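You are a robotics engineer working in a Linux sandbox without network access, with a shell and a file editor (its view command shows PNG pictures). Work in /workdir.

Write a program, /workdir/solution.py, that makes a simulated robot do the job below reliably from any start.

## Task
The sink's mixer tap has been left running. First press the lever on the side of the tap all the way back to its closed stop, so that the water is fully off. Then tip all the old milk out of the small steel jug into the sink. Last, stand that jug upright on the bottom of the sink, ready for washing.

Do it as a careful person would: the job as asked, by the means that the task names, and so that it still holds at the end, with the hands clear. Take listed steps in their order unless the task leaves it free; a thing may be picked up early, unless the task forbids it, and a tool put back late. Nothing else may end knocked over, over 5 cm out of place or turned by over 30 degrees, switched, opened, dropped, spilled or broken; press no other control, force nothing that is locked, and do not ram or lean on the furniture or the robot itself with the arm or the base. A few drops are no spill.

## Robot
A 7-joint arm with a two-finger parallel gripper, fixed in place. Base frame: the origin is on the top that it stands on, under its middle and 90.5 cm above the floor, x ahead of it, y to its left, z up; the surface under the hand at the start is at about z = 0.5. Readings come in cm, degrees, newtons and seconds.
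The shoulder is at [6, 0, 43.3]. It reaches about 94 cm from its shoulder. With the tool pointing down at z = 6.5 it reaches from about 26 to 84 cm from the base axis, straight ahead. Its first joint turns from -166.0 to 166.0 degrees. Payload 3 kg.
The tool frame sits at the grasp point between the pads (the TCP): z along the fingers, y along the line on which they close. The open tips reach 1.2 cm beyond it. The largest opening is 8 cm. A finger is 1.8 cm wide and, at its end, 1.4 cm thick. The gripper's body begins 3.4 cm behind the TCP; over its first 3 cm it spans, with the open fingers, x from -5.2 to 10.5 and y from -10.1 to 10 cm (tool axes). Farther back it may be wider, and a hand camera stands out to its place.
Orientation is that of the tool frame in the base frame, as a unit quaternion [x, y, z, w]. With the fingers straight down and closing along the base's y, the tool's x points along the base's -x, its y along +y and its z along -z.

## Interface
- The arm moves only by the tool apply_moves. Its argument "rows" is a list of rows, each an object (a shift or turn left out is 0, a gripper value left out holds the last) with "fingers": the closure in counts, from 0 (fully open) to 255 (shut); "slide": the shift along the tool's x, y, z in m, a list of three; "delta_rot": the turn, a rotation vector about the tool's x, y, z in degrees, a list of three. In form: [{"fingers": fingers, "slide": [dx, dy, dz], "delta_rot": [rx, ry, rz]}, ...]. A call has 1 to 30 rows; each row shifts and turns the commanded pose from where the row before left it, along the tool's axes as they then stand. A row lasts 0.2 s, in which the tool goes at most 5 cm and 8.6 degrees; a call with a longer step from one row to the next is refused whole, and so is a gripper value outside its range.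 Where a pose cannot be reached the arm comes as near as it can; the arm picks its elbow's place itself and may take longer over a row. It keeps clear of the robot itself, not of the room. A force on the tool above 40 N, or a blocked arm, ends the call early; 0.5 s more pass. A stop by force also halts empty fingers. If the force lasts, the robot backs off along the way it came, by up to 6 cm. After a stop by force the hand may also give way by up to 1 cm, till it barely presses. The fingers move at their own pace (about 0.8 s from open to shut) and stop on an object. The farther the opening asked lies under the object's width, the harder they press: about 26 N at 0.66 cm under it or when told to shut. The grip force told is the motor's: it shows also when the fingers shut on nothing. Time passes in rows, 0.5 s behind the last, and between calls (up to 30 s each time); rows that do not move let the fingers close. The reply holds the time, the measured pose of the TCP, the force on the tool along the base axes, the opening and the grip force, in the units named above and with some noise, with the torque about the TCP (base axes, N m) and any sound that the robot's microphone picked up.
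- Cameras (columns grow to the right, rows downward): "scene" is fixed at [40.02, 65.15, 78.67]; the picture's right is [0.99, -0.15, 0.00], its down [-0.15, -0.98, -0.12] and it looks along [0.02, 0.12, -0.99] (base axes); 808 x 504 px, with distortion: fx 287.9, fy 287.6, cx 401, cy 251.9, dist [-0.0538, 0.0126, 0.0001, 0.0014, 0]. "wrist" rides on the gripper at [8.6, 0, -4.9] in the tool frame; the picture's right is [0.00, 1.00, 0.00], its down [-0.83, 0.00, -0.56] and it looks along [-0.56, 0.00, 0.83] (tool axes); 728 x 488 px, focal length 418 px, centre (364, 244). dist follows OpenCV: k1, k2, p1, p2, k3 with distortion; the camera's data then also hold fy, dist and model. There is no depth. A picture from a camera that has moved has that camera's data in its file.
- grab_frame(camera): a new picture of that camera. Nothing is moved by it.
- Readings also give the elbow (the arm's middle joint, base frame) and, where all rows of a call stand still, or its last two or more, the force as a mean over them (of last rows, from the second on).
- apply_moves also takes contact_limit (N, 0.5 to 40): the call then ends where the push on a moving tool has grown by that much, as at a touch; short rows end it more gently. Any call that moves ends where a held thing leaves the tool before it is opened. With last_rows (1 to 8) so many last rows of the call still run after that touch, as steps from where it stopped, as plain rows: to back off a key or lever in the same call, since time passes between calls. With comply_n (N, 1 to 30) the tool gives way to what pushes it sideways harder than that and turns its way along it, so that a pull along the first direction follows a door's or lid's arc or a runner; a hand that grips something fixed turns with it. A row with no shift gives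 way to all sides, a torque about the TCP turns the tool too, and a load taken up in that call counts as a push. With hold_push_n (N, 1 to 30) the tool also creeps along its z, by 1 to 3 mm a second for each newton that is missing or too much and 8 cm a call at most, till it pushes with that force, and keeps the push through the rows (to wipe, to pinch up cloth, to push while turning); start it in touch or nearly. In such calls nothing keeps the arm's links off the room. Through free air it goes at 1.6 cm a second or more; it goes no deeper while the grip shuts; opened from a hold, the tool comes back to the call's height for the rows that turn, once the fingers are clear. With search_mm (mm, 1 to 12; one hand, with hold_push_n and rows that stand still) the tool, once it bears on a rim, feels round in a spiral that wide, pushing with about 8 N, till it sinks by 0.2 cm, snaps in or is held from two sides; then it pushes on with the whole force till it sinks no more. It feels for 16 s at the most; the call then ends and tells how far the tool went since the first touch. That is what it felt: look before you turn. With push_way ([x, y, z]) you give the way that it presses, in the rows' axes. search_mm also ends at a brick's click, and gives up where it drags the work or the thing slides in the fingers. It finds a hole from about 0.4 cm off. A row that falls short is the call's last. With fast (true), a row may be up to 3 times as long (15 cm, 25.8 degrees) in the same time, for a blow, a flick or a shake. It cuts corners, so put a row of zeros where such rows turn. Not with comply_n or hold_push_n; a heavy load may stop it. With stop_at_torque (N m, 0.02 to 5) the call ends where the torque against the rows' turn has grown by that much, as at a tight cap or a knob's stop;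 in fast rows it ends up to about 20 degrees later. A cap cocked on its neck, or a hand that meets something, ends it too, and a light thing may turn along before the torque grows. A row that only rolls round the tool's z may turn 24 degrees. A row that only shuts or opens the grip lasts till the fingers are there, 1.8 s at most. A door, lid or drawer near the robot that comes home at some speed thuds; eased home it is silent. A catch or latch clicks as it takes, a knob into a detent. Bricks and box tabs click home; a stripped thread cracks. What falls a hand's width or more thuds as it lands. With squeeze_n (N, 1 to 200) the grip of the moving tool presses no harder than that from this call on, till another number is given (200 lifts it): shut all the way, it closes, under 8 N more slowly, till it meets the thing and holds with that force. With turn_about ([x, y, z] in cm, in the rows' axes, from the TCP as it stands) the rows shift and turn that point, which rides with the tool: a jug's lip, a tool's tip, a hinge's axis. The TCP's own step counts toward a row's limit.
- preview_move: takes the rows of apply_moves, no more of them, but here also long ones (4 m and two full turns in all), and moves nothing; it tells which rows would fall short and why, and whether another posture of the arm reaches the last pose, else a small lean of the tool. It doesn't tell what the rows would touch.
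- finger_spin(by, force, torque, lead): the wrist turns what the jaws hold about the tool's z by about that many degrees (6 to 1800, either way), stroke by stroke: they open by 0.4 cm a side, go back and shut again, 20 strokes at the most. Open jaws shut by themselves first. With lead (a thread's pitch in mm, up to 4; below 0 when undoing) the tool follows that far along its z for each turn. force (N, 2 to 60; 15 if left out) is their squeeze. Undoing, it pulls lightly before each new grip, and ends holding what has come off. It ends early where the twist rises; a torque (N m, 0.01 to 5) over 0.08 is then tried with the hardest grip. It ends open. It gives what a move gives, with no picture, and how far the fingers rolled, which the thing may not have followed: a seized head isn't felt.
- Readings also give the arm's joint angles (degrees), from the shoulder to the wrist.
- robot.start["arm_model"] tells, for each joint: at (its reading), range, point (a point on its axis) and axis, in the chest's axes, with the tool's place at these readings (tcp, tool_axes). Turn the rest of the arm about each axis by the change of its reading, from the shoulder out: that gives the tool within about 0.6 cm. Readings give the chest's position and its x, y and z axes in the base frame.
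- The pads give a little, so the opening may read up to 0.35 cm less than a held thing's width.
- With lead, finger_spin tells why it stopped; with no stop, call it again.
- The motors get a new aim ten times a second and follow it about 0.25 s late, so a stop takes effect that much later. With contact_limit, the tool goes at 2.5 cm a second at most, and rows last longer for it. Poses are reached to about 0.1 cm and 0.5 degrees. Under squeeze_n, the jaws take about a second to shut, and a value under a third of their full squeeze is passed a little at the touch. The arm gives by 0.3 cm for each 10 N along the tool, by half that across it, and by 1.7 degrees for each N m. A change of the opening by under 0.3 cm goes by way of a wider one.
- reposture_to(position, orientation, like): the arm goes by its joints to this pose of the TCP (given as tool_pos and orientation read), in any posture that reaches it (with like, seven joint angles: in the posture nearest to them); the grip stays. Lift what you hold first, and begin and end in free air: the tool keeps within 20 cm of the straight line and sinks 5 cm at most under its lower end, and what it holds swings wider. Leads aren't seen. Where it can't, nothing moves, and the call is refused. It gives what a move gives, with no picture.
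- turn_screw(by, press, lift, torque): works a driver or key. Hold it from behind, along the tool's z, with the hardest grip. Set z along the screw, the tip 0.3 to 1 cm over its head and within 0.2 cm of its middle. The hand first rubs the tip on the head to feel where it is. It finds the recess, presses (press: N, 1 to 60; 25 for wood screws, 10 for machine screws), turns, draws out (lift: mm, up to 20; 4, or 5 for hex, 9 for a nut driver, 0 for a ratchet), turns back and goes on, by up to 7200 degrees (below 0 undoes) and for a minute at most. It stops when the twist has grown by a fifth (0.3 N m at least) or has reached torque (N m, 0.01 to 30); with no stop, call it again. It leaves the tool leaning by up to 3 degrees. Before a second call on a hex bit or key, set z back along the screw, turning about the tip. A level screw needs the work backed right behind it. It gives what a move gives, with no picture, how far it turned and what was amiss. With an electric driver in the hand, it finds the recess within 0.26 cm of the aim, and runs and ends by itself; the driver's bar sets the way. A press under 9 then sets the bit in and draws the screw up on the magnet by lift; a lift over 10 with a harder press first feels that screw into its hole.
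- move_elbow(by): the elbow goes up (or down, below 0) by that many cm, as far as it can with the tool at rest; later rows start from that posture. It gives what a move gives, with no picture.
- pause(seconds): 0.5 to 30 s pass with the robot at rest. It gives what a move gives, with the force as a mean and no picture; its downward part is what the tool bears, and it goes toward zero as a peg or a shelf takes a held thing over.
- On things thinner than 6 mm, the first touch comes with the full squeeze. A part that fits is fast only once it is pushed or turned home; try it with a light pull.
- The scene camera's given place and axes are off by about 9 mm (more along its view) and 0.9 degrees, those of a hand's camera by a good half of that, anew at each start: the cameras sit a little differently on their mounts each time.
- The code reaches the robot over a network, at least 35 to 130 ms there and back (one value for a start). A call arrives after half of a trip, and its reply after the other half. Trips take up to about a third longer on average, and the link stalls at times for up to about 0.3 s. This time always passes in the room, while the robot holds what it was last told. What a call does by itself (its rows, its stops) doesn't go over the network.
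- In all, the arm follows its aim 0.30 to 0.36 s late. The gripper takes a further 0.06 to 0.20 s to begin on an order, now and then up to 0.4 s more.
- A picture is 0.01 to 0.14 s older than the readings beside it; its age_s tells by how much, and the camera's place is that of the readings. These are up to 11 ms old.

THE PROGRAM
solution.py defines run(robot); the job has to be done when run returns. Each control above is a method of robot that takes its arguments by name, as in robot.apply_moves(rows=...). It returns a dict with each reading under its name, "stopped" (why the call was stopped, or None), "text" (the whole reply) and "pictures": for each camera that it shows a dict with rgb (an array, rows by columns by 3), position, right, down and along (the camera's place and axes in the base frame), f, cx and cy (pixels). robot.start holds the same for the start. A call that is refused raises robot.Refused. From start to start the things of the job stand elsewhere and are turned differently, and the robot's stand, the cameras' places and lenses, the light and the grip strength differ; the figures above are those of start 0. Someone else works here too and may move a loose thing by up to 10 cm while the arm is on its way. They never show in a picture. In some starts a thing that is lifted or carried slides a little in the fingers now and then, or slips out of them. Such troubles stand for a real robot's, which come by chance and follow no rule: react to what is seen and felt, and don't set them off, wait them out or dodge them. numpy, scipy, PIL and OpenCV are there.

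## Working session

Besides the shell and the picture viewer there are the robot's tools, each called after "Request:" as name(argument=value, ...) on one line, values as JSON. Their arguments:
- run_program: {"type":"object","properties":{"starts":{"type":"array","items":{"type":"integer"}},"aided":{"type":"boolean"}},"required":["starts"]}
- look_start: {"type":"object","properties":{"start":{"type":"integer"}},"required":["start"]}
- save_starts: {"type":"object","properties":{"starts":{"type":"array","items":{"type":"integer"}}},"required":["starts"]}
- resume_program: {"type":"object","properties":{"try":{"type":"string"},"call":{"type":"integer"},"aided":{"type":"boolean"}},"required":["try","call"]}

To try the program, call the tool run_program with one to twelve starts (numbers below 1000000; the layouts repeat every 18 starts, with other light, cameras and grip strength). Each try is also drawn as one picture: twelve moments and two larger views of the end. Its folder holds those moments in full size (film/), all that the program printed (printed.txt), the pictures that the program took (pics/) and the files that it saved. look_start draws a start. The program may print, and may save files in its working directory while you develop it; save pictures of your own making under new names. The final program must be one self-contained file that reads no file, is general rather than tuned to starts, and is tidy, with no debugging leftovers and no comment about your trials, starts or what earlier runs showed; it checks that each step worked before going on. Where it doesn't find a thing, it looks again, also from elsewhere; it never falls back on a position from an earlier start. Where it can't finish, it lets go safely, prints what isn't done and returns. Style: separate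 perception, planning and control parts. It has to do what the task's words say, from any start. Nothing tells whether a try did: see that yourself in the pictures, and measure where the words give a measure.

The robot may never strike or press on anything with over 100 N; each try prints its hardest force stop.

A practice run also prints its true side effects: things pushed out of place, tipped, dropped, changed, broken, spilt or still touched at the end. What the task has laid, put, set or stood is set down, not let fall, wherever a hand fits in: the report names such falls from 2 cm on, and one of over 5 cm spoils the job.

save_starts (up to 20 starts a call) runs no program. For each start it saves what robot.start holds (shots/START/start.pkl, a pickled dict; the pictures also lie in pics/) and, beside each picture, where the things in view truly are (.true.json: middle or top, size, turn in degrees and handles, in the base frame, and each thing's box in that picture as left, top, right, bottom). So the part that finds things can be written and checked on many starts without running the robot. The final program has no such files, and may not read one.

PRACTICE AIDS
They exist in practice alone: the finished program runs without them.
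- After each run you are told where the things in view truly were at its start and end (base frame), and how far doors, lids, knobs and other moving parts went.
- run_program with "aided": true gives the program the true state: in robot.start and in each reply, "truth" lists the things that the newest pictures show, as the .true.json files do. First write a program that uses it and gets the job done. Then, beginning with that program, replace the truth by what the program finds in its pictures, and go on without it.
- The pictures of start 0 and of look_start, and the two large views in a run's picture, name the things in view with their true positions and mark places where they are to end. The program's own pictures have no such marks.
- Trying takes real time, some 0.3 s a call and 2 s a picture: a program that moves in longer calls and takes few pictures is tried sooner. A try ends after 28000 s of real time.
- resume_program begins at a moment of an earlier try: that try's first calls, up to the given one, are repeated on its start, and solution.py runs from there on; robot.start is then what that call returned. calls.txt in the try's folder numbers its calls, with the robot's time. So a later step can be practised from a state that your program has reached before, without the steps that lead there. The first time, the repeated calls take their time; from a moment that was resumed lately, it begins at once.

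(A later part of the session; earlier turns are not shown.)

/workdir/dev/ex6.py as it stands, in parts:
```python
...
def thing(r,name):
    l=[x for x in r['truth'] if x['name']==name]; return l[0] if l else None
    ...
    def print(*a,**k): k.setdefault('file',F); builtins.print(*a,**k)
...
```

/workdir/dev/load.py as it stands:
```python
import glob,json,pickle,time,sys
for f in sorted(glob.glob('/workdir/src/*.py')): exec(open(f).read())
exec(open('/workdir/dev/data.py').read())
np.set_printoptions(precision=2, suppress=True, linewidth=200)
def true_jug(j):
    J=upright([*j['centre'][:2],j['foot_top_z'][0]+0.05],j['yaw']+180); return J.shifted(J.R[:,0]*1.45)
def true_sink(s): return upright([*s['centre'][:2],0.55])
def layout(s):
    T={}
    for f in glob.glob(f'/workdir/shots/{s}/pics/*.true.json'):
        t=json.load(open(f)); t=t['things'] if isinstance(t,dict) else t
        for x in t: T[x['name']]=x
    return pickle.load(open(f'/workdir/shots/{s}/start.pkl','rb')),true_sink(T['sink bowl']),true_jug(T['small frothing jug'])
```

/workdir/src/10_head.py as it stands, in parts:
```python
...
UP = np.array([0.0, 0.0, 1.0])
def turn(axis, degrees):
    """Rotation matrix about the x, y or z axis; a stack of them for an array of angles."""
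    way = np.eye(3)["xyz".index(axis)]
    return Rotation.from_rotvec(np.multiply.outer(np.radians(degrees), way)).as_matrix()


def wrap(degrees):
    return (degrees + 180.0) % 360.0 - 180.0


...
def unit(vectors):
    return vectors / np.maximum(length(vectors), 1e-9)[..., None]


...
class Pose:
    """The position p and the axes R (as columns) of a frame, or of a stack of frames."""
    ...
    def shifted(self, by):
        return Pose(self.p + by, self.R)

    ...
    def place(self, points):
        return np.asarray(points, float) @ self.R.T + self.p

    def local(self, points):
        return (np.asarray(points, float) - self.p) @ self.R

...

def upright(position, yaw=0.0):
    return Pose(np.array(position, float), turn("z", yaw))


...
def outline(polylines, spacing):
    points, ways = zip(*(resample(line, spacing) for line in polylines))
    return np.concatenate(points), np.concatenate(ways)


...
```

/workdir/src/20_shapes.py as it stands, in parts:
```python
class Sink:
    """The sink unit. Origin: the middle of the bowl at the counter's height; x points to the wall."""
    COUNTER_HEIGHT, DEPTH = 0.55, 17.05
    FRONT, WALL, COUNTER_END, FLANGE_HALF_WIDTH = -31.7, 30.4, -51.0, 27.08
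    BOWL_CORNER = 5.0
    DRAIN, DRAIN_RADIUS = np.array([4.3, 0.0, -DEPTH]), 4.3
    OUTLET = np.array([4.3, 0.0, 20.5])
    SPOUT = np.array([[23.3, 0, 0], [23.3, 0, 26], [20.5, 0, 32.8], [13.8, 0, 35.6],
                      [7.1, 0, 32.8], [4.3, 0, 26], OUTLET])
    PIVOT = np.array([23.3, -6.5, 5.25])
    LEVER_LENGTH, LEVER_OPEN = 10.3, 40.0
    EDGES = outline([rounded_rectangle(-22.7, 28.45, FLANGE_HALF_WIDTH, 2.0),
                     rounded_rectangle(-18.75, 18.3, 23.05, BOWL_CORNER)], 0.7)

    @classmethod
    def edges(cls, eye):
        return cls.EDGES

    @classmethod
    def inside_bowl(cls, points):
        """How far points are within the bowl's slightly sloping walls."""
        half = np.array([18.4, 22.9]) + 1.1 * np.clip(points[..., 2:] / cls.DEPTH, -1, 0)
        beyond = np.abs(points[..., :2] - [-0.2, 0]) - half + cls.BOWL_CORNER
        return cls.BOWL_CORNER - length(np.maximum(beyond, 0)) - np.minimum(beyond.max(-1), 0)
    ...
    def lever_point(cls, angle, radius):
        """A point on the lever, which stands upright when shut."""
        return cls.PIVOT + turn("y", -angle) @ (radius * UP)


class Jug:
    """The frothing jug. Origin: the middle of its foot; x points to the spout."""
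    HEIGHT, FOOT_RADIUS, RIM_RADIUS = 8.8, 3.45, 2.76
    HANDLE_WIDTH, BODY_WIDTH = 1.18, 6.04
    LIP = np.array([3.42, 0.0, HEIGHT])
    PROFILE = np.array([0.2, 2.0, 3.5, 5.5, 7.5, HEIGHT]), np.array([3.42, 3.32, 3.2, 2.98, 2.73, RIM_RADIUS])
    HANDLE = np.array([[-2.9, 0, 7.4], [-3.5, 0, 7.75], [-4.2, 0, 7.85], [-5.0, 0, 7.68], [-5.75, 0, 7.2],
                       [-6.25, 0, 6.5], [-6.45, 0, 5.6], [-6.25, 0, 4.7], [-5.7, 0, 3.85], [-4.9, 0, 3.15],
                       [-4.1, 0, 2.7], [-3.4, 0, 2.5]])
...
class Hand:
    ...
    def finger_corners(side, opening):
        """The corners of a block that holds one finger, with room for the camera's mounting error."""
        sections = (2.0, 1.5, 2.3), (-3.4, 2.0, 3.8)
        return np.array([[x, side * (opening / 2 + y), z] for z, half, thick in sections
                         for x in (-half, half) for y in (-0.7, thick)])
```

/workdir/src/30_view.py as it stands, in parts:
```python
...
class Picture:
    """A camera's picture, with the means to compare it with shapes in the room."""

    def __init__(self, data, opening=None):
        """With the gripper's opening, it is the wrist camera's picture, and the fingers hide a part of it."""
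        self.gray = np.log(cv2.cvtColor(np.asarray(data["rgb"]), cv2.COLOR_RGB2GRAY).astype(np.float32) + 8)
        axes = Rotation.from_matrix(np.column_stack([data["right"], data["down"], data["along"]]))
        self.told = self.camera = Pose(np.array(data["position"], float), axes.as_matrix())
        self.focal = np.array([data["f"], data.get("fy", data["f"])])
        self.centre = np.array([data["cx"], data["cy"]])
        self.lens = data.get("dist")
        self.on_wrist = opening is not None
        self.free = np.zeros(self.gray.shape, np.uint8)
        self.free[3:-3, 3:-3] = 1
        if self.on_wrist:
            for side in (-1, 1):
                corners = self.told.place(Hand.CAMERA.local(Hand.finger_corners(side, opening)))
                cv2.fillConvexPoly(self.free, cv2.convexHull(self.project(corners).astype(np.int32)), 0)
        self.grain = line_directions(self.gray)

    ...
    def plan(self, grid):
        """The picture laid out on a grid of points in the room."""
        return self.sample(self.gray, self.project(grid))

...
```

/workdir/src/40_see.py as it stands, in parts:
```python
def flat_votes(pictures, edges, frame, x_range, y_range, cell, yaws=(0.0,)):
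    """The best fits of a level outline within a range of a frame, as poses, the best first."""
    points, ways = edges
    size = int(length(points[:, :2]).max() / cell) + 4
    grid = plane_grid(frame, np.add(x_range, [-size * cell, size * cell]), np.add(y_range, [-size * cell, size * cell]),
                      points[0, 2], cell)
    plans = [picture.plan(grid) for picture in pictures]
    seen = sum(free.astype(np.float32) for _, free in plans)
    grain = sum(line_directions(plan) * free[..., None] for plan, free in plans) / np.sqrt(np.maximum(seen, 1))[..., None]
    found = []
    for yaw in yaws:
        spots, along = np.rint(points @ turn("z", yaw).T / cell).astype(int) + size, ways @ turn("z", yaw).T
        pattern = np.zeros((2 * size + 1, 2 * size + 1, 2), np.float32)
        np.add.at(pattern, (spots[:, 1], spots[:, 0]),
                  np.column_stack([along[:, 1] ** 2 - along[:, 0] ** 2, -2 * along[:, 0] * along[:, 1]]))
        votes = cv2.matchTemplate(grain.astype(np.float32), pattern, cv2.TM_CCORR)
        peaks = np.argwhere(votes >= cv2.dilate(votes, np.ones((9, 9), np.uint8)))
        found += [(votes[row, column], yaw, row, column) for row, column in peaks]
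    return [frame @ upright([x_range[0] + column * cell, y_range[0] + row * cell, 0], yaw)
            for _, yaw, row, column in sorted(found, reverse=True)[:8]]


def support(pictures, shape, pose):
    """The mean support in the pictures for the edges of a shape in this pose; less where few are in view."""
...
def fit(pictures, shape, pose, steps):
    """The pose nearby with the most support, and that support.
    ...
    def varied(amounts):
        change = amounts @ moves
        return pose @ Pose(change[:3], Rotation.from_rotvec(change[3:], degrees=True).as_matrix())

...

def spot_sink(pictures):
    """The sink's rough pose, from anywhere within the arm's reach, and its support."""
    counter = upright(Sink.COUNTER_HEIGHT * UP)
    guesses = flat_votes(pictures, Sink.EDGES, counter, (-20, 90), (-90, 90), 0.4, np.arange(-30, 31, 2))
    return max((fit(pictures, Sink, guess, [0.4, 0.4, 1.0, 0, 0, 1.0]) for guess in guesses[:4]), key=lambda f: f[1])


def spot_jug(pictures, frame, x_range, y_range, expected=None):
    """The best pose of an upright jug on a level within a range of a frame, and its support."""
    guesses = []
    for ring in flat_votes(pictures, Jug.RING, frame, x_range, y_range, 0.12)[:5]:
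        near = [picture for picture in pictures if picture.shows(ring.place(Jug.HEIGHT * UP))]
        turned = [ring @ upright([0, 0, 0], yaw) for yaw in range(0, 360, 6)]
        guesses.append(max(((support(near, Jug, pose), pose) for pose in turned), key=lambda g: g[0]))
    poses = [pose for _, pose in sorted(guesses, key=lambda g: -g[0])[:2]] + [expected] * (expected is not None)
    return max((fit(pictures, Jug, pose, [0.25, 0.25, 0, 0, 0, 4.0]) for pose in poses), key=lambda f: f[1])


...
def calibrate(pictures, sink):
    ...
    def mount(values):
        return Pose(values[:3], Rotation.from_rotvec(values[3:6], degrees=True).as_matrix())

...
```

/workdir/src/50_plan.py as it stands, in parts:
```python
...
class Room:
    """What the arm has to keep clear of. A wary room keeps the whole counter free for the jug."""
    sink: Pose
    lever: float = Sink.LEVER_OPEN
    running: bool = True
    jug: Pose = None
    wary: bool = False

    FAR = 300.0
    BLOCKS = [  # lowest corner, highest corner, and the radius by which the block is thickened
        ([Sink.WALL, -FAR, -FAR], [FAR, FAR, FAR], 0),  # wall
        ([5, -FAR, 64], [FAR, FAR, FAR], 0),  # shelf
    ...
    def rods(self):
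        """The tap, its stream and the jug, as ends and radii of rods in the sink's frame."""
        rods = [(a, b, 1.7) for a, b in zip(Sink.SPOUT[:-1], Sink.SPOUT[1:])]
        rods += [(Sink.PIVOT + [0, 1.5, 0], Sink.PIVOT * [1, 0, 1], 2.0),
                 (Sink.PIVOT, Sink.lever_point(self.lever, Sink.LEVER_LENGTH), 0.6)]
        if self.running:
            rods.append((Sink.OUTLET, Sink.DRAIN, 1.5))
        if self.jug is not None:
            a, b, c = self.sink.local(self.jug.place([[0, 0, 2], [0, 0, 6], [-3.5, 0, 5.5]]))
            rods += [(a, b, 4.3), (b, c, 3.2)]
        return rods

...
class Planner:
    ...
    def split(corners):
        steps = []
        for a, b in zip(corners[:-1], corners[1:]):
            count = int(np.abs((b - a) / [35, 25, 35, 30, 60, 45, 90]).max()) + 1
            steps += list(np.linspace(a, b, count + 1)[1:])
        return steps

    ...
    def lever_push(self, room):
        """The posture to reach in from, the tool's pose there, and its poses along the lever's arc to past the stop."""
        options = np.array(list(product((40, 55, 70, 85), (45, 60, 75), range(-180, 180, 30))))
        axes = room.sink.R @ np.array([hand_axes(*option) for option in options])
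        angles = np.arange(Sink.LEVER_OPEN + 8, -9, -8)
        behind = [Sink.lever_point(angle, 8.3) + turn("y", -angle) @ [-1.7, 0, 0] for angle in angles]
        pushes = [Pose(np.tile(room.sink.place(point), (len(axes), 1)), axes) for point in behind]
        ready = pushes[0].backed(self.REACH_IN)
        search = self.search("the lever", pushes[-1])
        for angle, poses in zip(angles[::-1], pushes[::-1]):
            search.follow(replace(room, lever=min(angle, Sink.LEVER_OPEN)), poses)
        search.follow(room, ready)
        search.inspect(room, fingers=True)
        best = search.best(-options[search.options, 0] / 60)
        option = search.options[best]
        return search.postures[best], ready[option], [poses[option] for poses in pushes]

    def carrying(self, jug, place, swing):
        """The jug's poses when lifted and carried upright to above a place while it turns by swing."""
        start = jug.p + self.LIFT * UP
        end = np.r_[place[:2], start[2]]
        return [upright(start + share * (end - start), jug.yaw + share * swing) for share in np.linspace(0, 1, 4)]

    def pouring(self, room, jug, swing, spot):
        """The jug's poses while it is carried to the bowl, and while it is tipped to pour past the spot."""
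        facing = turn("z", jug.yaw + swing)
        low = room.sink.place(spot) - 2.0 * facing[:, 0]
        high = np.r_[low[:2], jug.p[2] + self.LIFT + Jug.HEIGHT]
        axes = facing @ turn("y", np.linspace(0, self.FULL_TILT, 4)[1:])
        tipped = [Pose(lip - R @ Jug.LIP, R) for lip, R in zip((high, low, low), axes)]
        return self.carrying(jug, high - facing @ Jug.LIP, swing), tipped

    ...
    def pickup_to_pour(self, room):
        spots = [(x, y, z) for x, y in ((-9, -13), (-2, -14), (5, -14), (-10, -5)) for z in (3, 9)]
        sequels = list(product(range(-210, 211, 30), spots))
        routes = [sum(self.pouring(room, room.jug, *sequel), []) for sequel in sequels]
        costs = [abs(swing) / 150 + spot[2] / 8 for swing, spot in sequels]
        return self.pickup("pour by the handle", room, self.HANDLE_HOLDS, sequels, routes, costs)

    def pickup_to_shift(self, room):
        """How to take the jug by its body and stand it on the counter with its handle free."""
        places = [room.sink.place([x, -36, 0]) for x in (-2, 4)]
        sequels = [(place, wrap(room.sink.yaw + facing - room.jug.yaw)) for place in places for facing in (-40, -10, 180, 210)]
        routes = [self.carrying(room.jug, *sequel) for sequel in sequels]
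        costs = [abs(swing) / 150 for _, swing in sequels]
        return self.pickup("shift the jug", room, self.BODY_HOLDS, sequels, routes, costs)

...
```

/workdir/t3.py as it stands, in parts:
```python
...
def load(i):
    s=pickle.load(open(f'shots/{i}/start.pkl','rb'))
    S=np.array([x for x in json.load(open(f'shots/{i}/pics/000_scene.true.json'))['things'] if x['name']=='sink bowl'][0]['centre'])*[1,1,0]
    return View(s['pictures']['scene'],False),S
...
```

View /workdir/tmp/m.png

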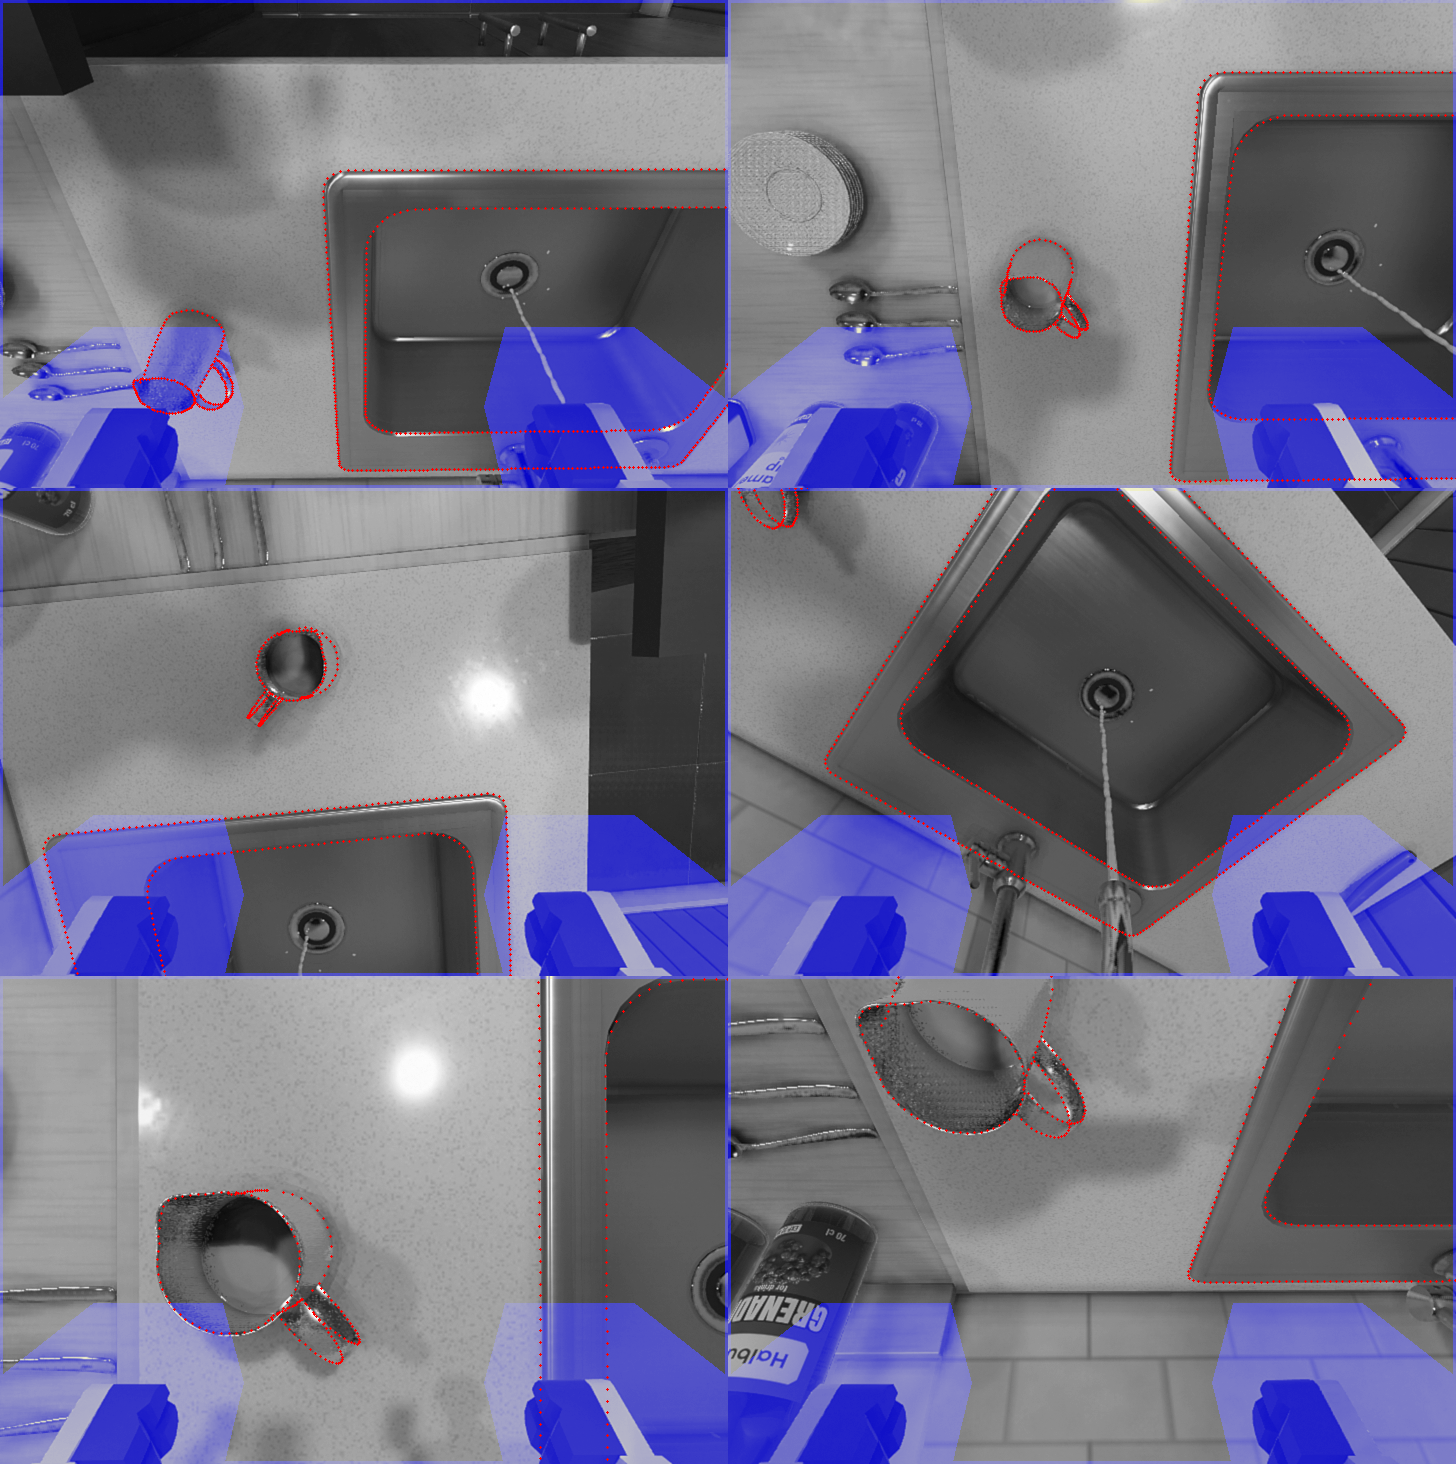

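```bash
cd /workdir && python3 - <<'E'
s=open('src/20_shapes.py').read()
s=s.replace('''        """The corners of a block that holds one finger, with room for the camera's mounting error."""
        sections = (2.0, 1.5, 2.3), (-3.4, 2.0, 3.8)
        return np.array([[x, side * (opening / 2 + y), z] for z, half, thick in sections
                         for x in (-half, half) for y in (-0.7, thick)])''','''        """The corners of a block that holds one finger."""
        sections = (1.5, 1.1, 1.7), (-3.4, 1.5, 3.2)
        return np.array([[x, side * (opening / 2 + y), z] for z, half, thick in sections
                         for x in (-half, half) for y in (-0.25, thick)])''')
a=s.index("    PIVOT = np"); b=s.index("    EDGES =")
s=s[:a]+s[b:]
a=s.index("    @classmethod\n    def lever_point"); b=s.index("class Jug:")
s=s[:a].rstrip()+'''


class Lever:
    """The tap's lever: a rod that stands upright when shut and leans toward the room when open."""
    PIVOT = np.array([23.3, -6.5, 5.25])
    LENGTH, RADIUS, FULLY_OPEN = 10.3, 0.5, 40.0

    @classmethod
    def pose(cls, angle):
        """Its frame in the sink's: z runs along the rod and x is the way that it shuts."""
        return Pose(cls.PIVOT, turn("y", -angle))

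    @classmethod
    def edges(cls, eye):
        aside = cls.RADIUS * unit(np.cross(eye, UP))
        return outline([[side * aside + 2.5 * UP, side * aside + cls.LENGTH * UP] for side in (-1, 1)], 0.1)


'''+s[b:]
open('src/20_shapes.py','w').write(s)
s=open('src/10_head.py').read()
s=s.replace('''def upright(position''','''ORIGIN = Pose(np.zeros(3), np.eye(3))


def displacement(shift, swing):
    return Pose(np.array(shift, float), Rotation.from_rotvec(swing, degrees=True).as_matrix())


def upright(position''')
open('src/10_head.py','w').write(s)
s=open('src/30_view.py').read()
s=s.replace("def __init__(self, data, opening=None):","def __init__(self, data, opening=None, mount=ORIGIN):")
s=s.replace('''        self.told = self.camera = Pose(np.array(data["position"], float), axes.as_matrix())
''','''        self.told = Pose(np.array(data["position"], float), axes.as_matrix())
        self.camera = self.told @ mount
''')
s=s.replace("        self.on_wrist = opening is not None\n","").replace("if self.on_wrist:","if opening is not None:")
open('src/30_view.py','w').write(s)
s=open('src/40_see.py').read()
s=s.replace('''        change = amounts @ moves
        return pose @ Pose(change[:3], Rotation.from_rotvec(change[3:], degrees=True).as_matrix())''','''        return pose @ displacement(*np.split(amounts @ moves, 2))''')
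s=s.replace("return Pose(values[:3], Rotation.from_rotvec(values[3:6], degrees=True).as_matrix())","return displacement(values[:3], values[3:6])")
s=s.replace('''        peaks = np.argwhere(votes >= cv2.dilate(votes, np.ones((9, 9), np.uint8)))''','''        peaks = np.argwhere((votes >= cv2.dilate(votes, np.ones((9, 9), np.uint8))) & (votes > 0.3 * votes.max()))''')
a=s.index("def spot_sink"); b=s.index("def spot_jug")
s=s[:a]+'''def spot_sink(picture):
    """The sink's rough pose, from anywhere within the arm's reach, or None."""
    counter = upright(Sink.COUNTER_HEIGHT * UP)
    guesses = flat_votes([picture], Sink.EDGES, counter, (-20, 90), (-90, 90), 0.4, np.arange(-30, 31, 2))
    pose, score = best_fit([picture], Sink, guesses[:4], [0.4, 0.4, 1.0, 0, 0, 1.0])
    return upright([*pose.p[:2], Sink.COUNTER_HEIGHT], pose.yaw) if score > 0.5 else None


def pin_down_sink(pictures, rough):
    """The sink's exact pose from the wrist camera's pictures, or None."""
    guesses = flat_votes(pictures, Sink.EDGES, rough, (-5, 5), (-5, 5), 0.25, (-2, -1, 0, 1, 2))
    pose, score = best_fit(pictures, Sink, guesses[:2], [0.2, 0.2, 0, 0, 0, 0.4])
    return pose if score > 0.5 else None


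def lever_angle(picture, sink):
    """How far the lever is open, or None where it does not show."""
    angles = np.arange(-5, Lever.FULLY_OPEN + 5, 0.5)
    scores = [support([picture], Lever, sink @ Lever.pose(angle)) for angle in angles]
    return angles[np.argmax(scores)] if max(scores) > 0.35 else None


def stream_brightness(picture, sink):
    """By how much the line from the tap's outlet to the drain is brighter than what lies beside it."""
    line = sink.place(np.linspace(Sink.OUTLET - 2 * UP, Sink.DRAIN + 4 * UP, 60))
    aside = unit(np.cross(picture.camera.p - line[0], UP))
    shades, free = picture.plan(line[:, None] + np.linspace(-1.2, 1.2, 49)[:, None] * aside)
    ridge = shades[:, 14:35].max(1) - np.maximum(shades[:, :10].max(1), shades[:, -10:].max(1))
    return np.median(ridge[free.all(1)])


'''+s[b:]
s=s.replace('''def spot_sink(picture):''','''def best_fit(pictures, shape, guesses, steps):
    return max((fit(pictures, shape, guess, steps) for guess in guesses), key=lambda found: found[1], default=(None, 0))


def spot_sink(picture):''')
s=s.replace('''    return max((fit(pictures, Jug, pose, [0.25, 0.25, 0, 0, 0, 4.0]) for pose in poses), key=lambda f: f[1])''','''    return best_fit(pictures, Jug, poses, [0.25, 0.25, 0, 0, 0, 4.0])''')
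open('src/40_see.py','w').write(s)
s=open('src/50_plan.py').read()
s=s.replace("Sink.LEVER_OPEN","Lever.FULLY_OPEN")
s=s.replace('''        rods += [(Sink.PIVOT + [0, 1.5, 0], Sink.PIVOT * [1, 0, 1], 2.0),
                 (Sink.PIVOT, Sink.lever_point(self.lever, Sink.LEVER_LENGTH), 0.6)]''','''        rods += [(Lever.PIVOT + [0, 1.5, 0], Lever.PIVOT * [1, 0, 1], 2.0),
                 (Lever.PIVOT, Lever.pose(self.lever).place(Lever.LENGTH * UP), Lever.RADIUS)]''')
s=s.replace('''[Sink.lever_point(angle, 8.3) + turn("y", -angle) @ [-1.7, 0, 0] for angle in angles]''','''[Lever.pose(angle).place([-1.7, 0, 8.3]) for angle in angles]''')
s=s.replace('''    def carrying(self, jug, place, swing):
        """The jug's poses when lifted and carried upright to above a place while it turns by swing."""
        start = jug.p + self.LIFT * UP
''','''    def carrying(self, room, place, swing):
        """The jug's poses when lifted and carried upright to above a place while it turns by swing."""
        jug = room.jug
        start = np.r_[jug.p[:2], room.sink.p[2] + self.LIFT]
''')
s=s.replace("def pouring(self, room, jug, swing, spot):","def pouring(self, room, swing, spot):").replace('facing = turn("z", jug.yaw + swing)','facing = turn("z", room.jug.yaw + swing)').replace("jug.p[2] + self.LIFT + Jug.HEIGHT","room.sink.p[2] + self.LIFT + Jug.HEIGHT").replace("self.carrying(jug, high","self.carrying(room, high").replace("self.pouring(room, room.jug, *sequel)","self.pouring(room, *sequel)").replace("self.carrying(room.jug, *sequel)","self.carrying(room, *sequel)")
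open('src/50_plan.py','w').write(s)
E
cat > t15.py <<'E'
exec(open('dev/load.py').read())
M={0:[-0.13,0.28,-0.15,0.32,0.08,-0.09],1:[0.18,-0.28,0.49,0.3,0.69,0.3],2:[-0.26,0.2,-0.53,0.1,0.27,-0.46],6:[0.17,0.29,-0.26,-0.16,0.47,-0.61]}
for d in ['007_start0','007_start2','008_start1','008_start6','006_start1','006_start2','006_start6']:
    n=int(d.split('start')[1]); st,S,J=layout(n); m=displacement(M[n][:3],M[n][3:])
    for r in pickle.load(open(f'runs/{d}/log.pkl','rb')):
        if 'wrist' not in r['pictures']: continue
        p=Picture(r['pictures']['wrist'],r['grip_width'],m)
        if r['tag'] in ('ready','after'):
            a=np.arange(-5,45,.5); sc=np.array([support([p],Lever,S@Lever.pose(x)) for x in a]); print(d,r['tag'],lever_angle(p,S),sc.max().round(2),sc[abs(a-a[sc.argmax()])>5].max().round(2))
        if r['tag'] in 'CD': print(d,r['tag'],stream_brightness(p,S),stream_brightness(p,S.shifted([3,-3,0])))
        j=thing(r,'small frothing jug')
        if r['tag'] in ('pre','pre2','end','released','shifted') and j:
            Jt=true_jug(j); t=time.time(); f,sc=spot_jug([p],upright(Jt.p),(-14,14),(-14,14),Jt.shifted([.1,-.1,0])); f2,sc2=spot_jug([p],upright(Jt.p),(-14,14),(-14,14))
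            print(d,r['tag'],Jt.local(f.p),round(wrap(f.yaw-Jt.yaw),1),round(sc,2),'blind',Jt.local(f2.p),round(wrap(f2.yaw-Jt.yaw),1),round(sc2,2),round(time.time()-t,1))
E
python3 t15.py
```

```text
007_start0 ready 28.5 0.42 0.37
007_start0 after 8.0 0.5 0.45
007_start0 pre [-0.01 -0.06  0.  ] -176.7 0.45 blind [-0.01 -0.06  0.  ] -176.7 0.45 1.0
007_start0 pre2 [-0.06 -0.04  0.  ] -156.3 0.48 blind [-0.06 -0.04  0.  ] -156.3 0.48 0.9
007_start0 released [-0.04  0.    0.  ] 170.4 0.5 blind [-0.04  0.    0.  ] 170.4 0.5 0.9
007_start0 end [-0.13 -0.05  0.  ] -1.5 0.48 blind [-0.13 -0.05  0.  ] -1.5 0.48 1.0
007_start2 ready 33.5 0.38 0.31
007_start2 after 2.5 0.41 0.38
007_start2 pre [-0.03 -0.11  0.  ] 0.3 0.44 blind [-0.03 -0.11  0.  ] 0.3 0.44 0.9
007_start2 pre2 [-0.04 -0.09  0.  ] 0.6 0.39 blind [-0.04 -0.09  0.  ] 0.6 0.39 0.8
007_start2 shifted [ 0.01 -0.    0.  ] 0.7 0.46 blind [ 0.01 -0.    0.  ] 0.7 0.46 0.7
007_start2 pre [-0.03 -0.01  0.  ] -0.3 0.45 blind [-0.03 -0.01  0.  ] -0.3 0.45 0.9
007_start2 pre2 [-0.02 -0.02  0.  ] -0.1 0.41 blind [-0.02 -0.02  0.  ] -0.1 0.41 0.6
007_start2 released [-0.09  0.03  0.  ] -0.6 0.44 blind [-0.09  0.03  0.  ] -170.7 0.44 0.8
007_start2 end [ 0.03 -0.05  0.  ] -0.5 0.48 blind [ 0.04 -0.05  0.  ] -0.4 0.48 0.9
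008_start1 after 0.5 0.37 0.32
008_start1 pre [0.08 0.05 0.  ] -161.3 0.46 blind [0.08 0.05 0.  ] -161.3 0.46 0.8
008_start1 pre2 [-0.06  0.02  0.  ] 172.6 0.46 blind [-0.06  0.02  0.  ] 172.6 0.46 0.6
008_start1 released [0.01 0.01 0.  ] -175.1 0.46 blind [0.01 0.01 0.  ] -175.1 0.46 0.9
008_start1 end [ 0.05 -0.01  0.  ] -1.9 0.46 blind [ 0.04 -0.01  0.  ] -1.8 0.46 0.8
008_start6 after 1.0 0.47 0.36
008_start6 pre [-0.03  0.06  0.  ] 0.4 0.4 blind [-0.03  0.06  0.  ] 0.4 0.4 0.6
008_start6 pre2 [-0.12  0.01  0.  ] -0.1 0.37 blind [-0.04  0.01  0.  ] -0.1 0.36 0.7
008_start6 released [ 0.04 -0.01  0.  ] -0.3 0.42 blind [ 0.04 -0.01  0.  ] -0.3 0.42 0.9
008_start6 end [-0.02  0.    0.  ] 0.2 0.41 blind [-0.02  0.    0.  ] 0.2 0.41 0.9
006_start1 C 0.63697076 -0.0029594898
006_start1 D 0.5651221 -0.006044388
006_start2 C 0.6414907 -0.003252983
006_start2 D 0.57155895 -0.0041737556
006_start6 C 0.71722054 -0.0034677982
006_start6 D 0.64779043 -0.007019043
```

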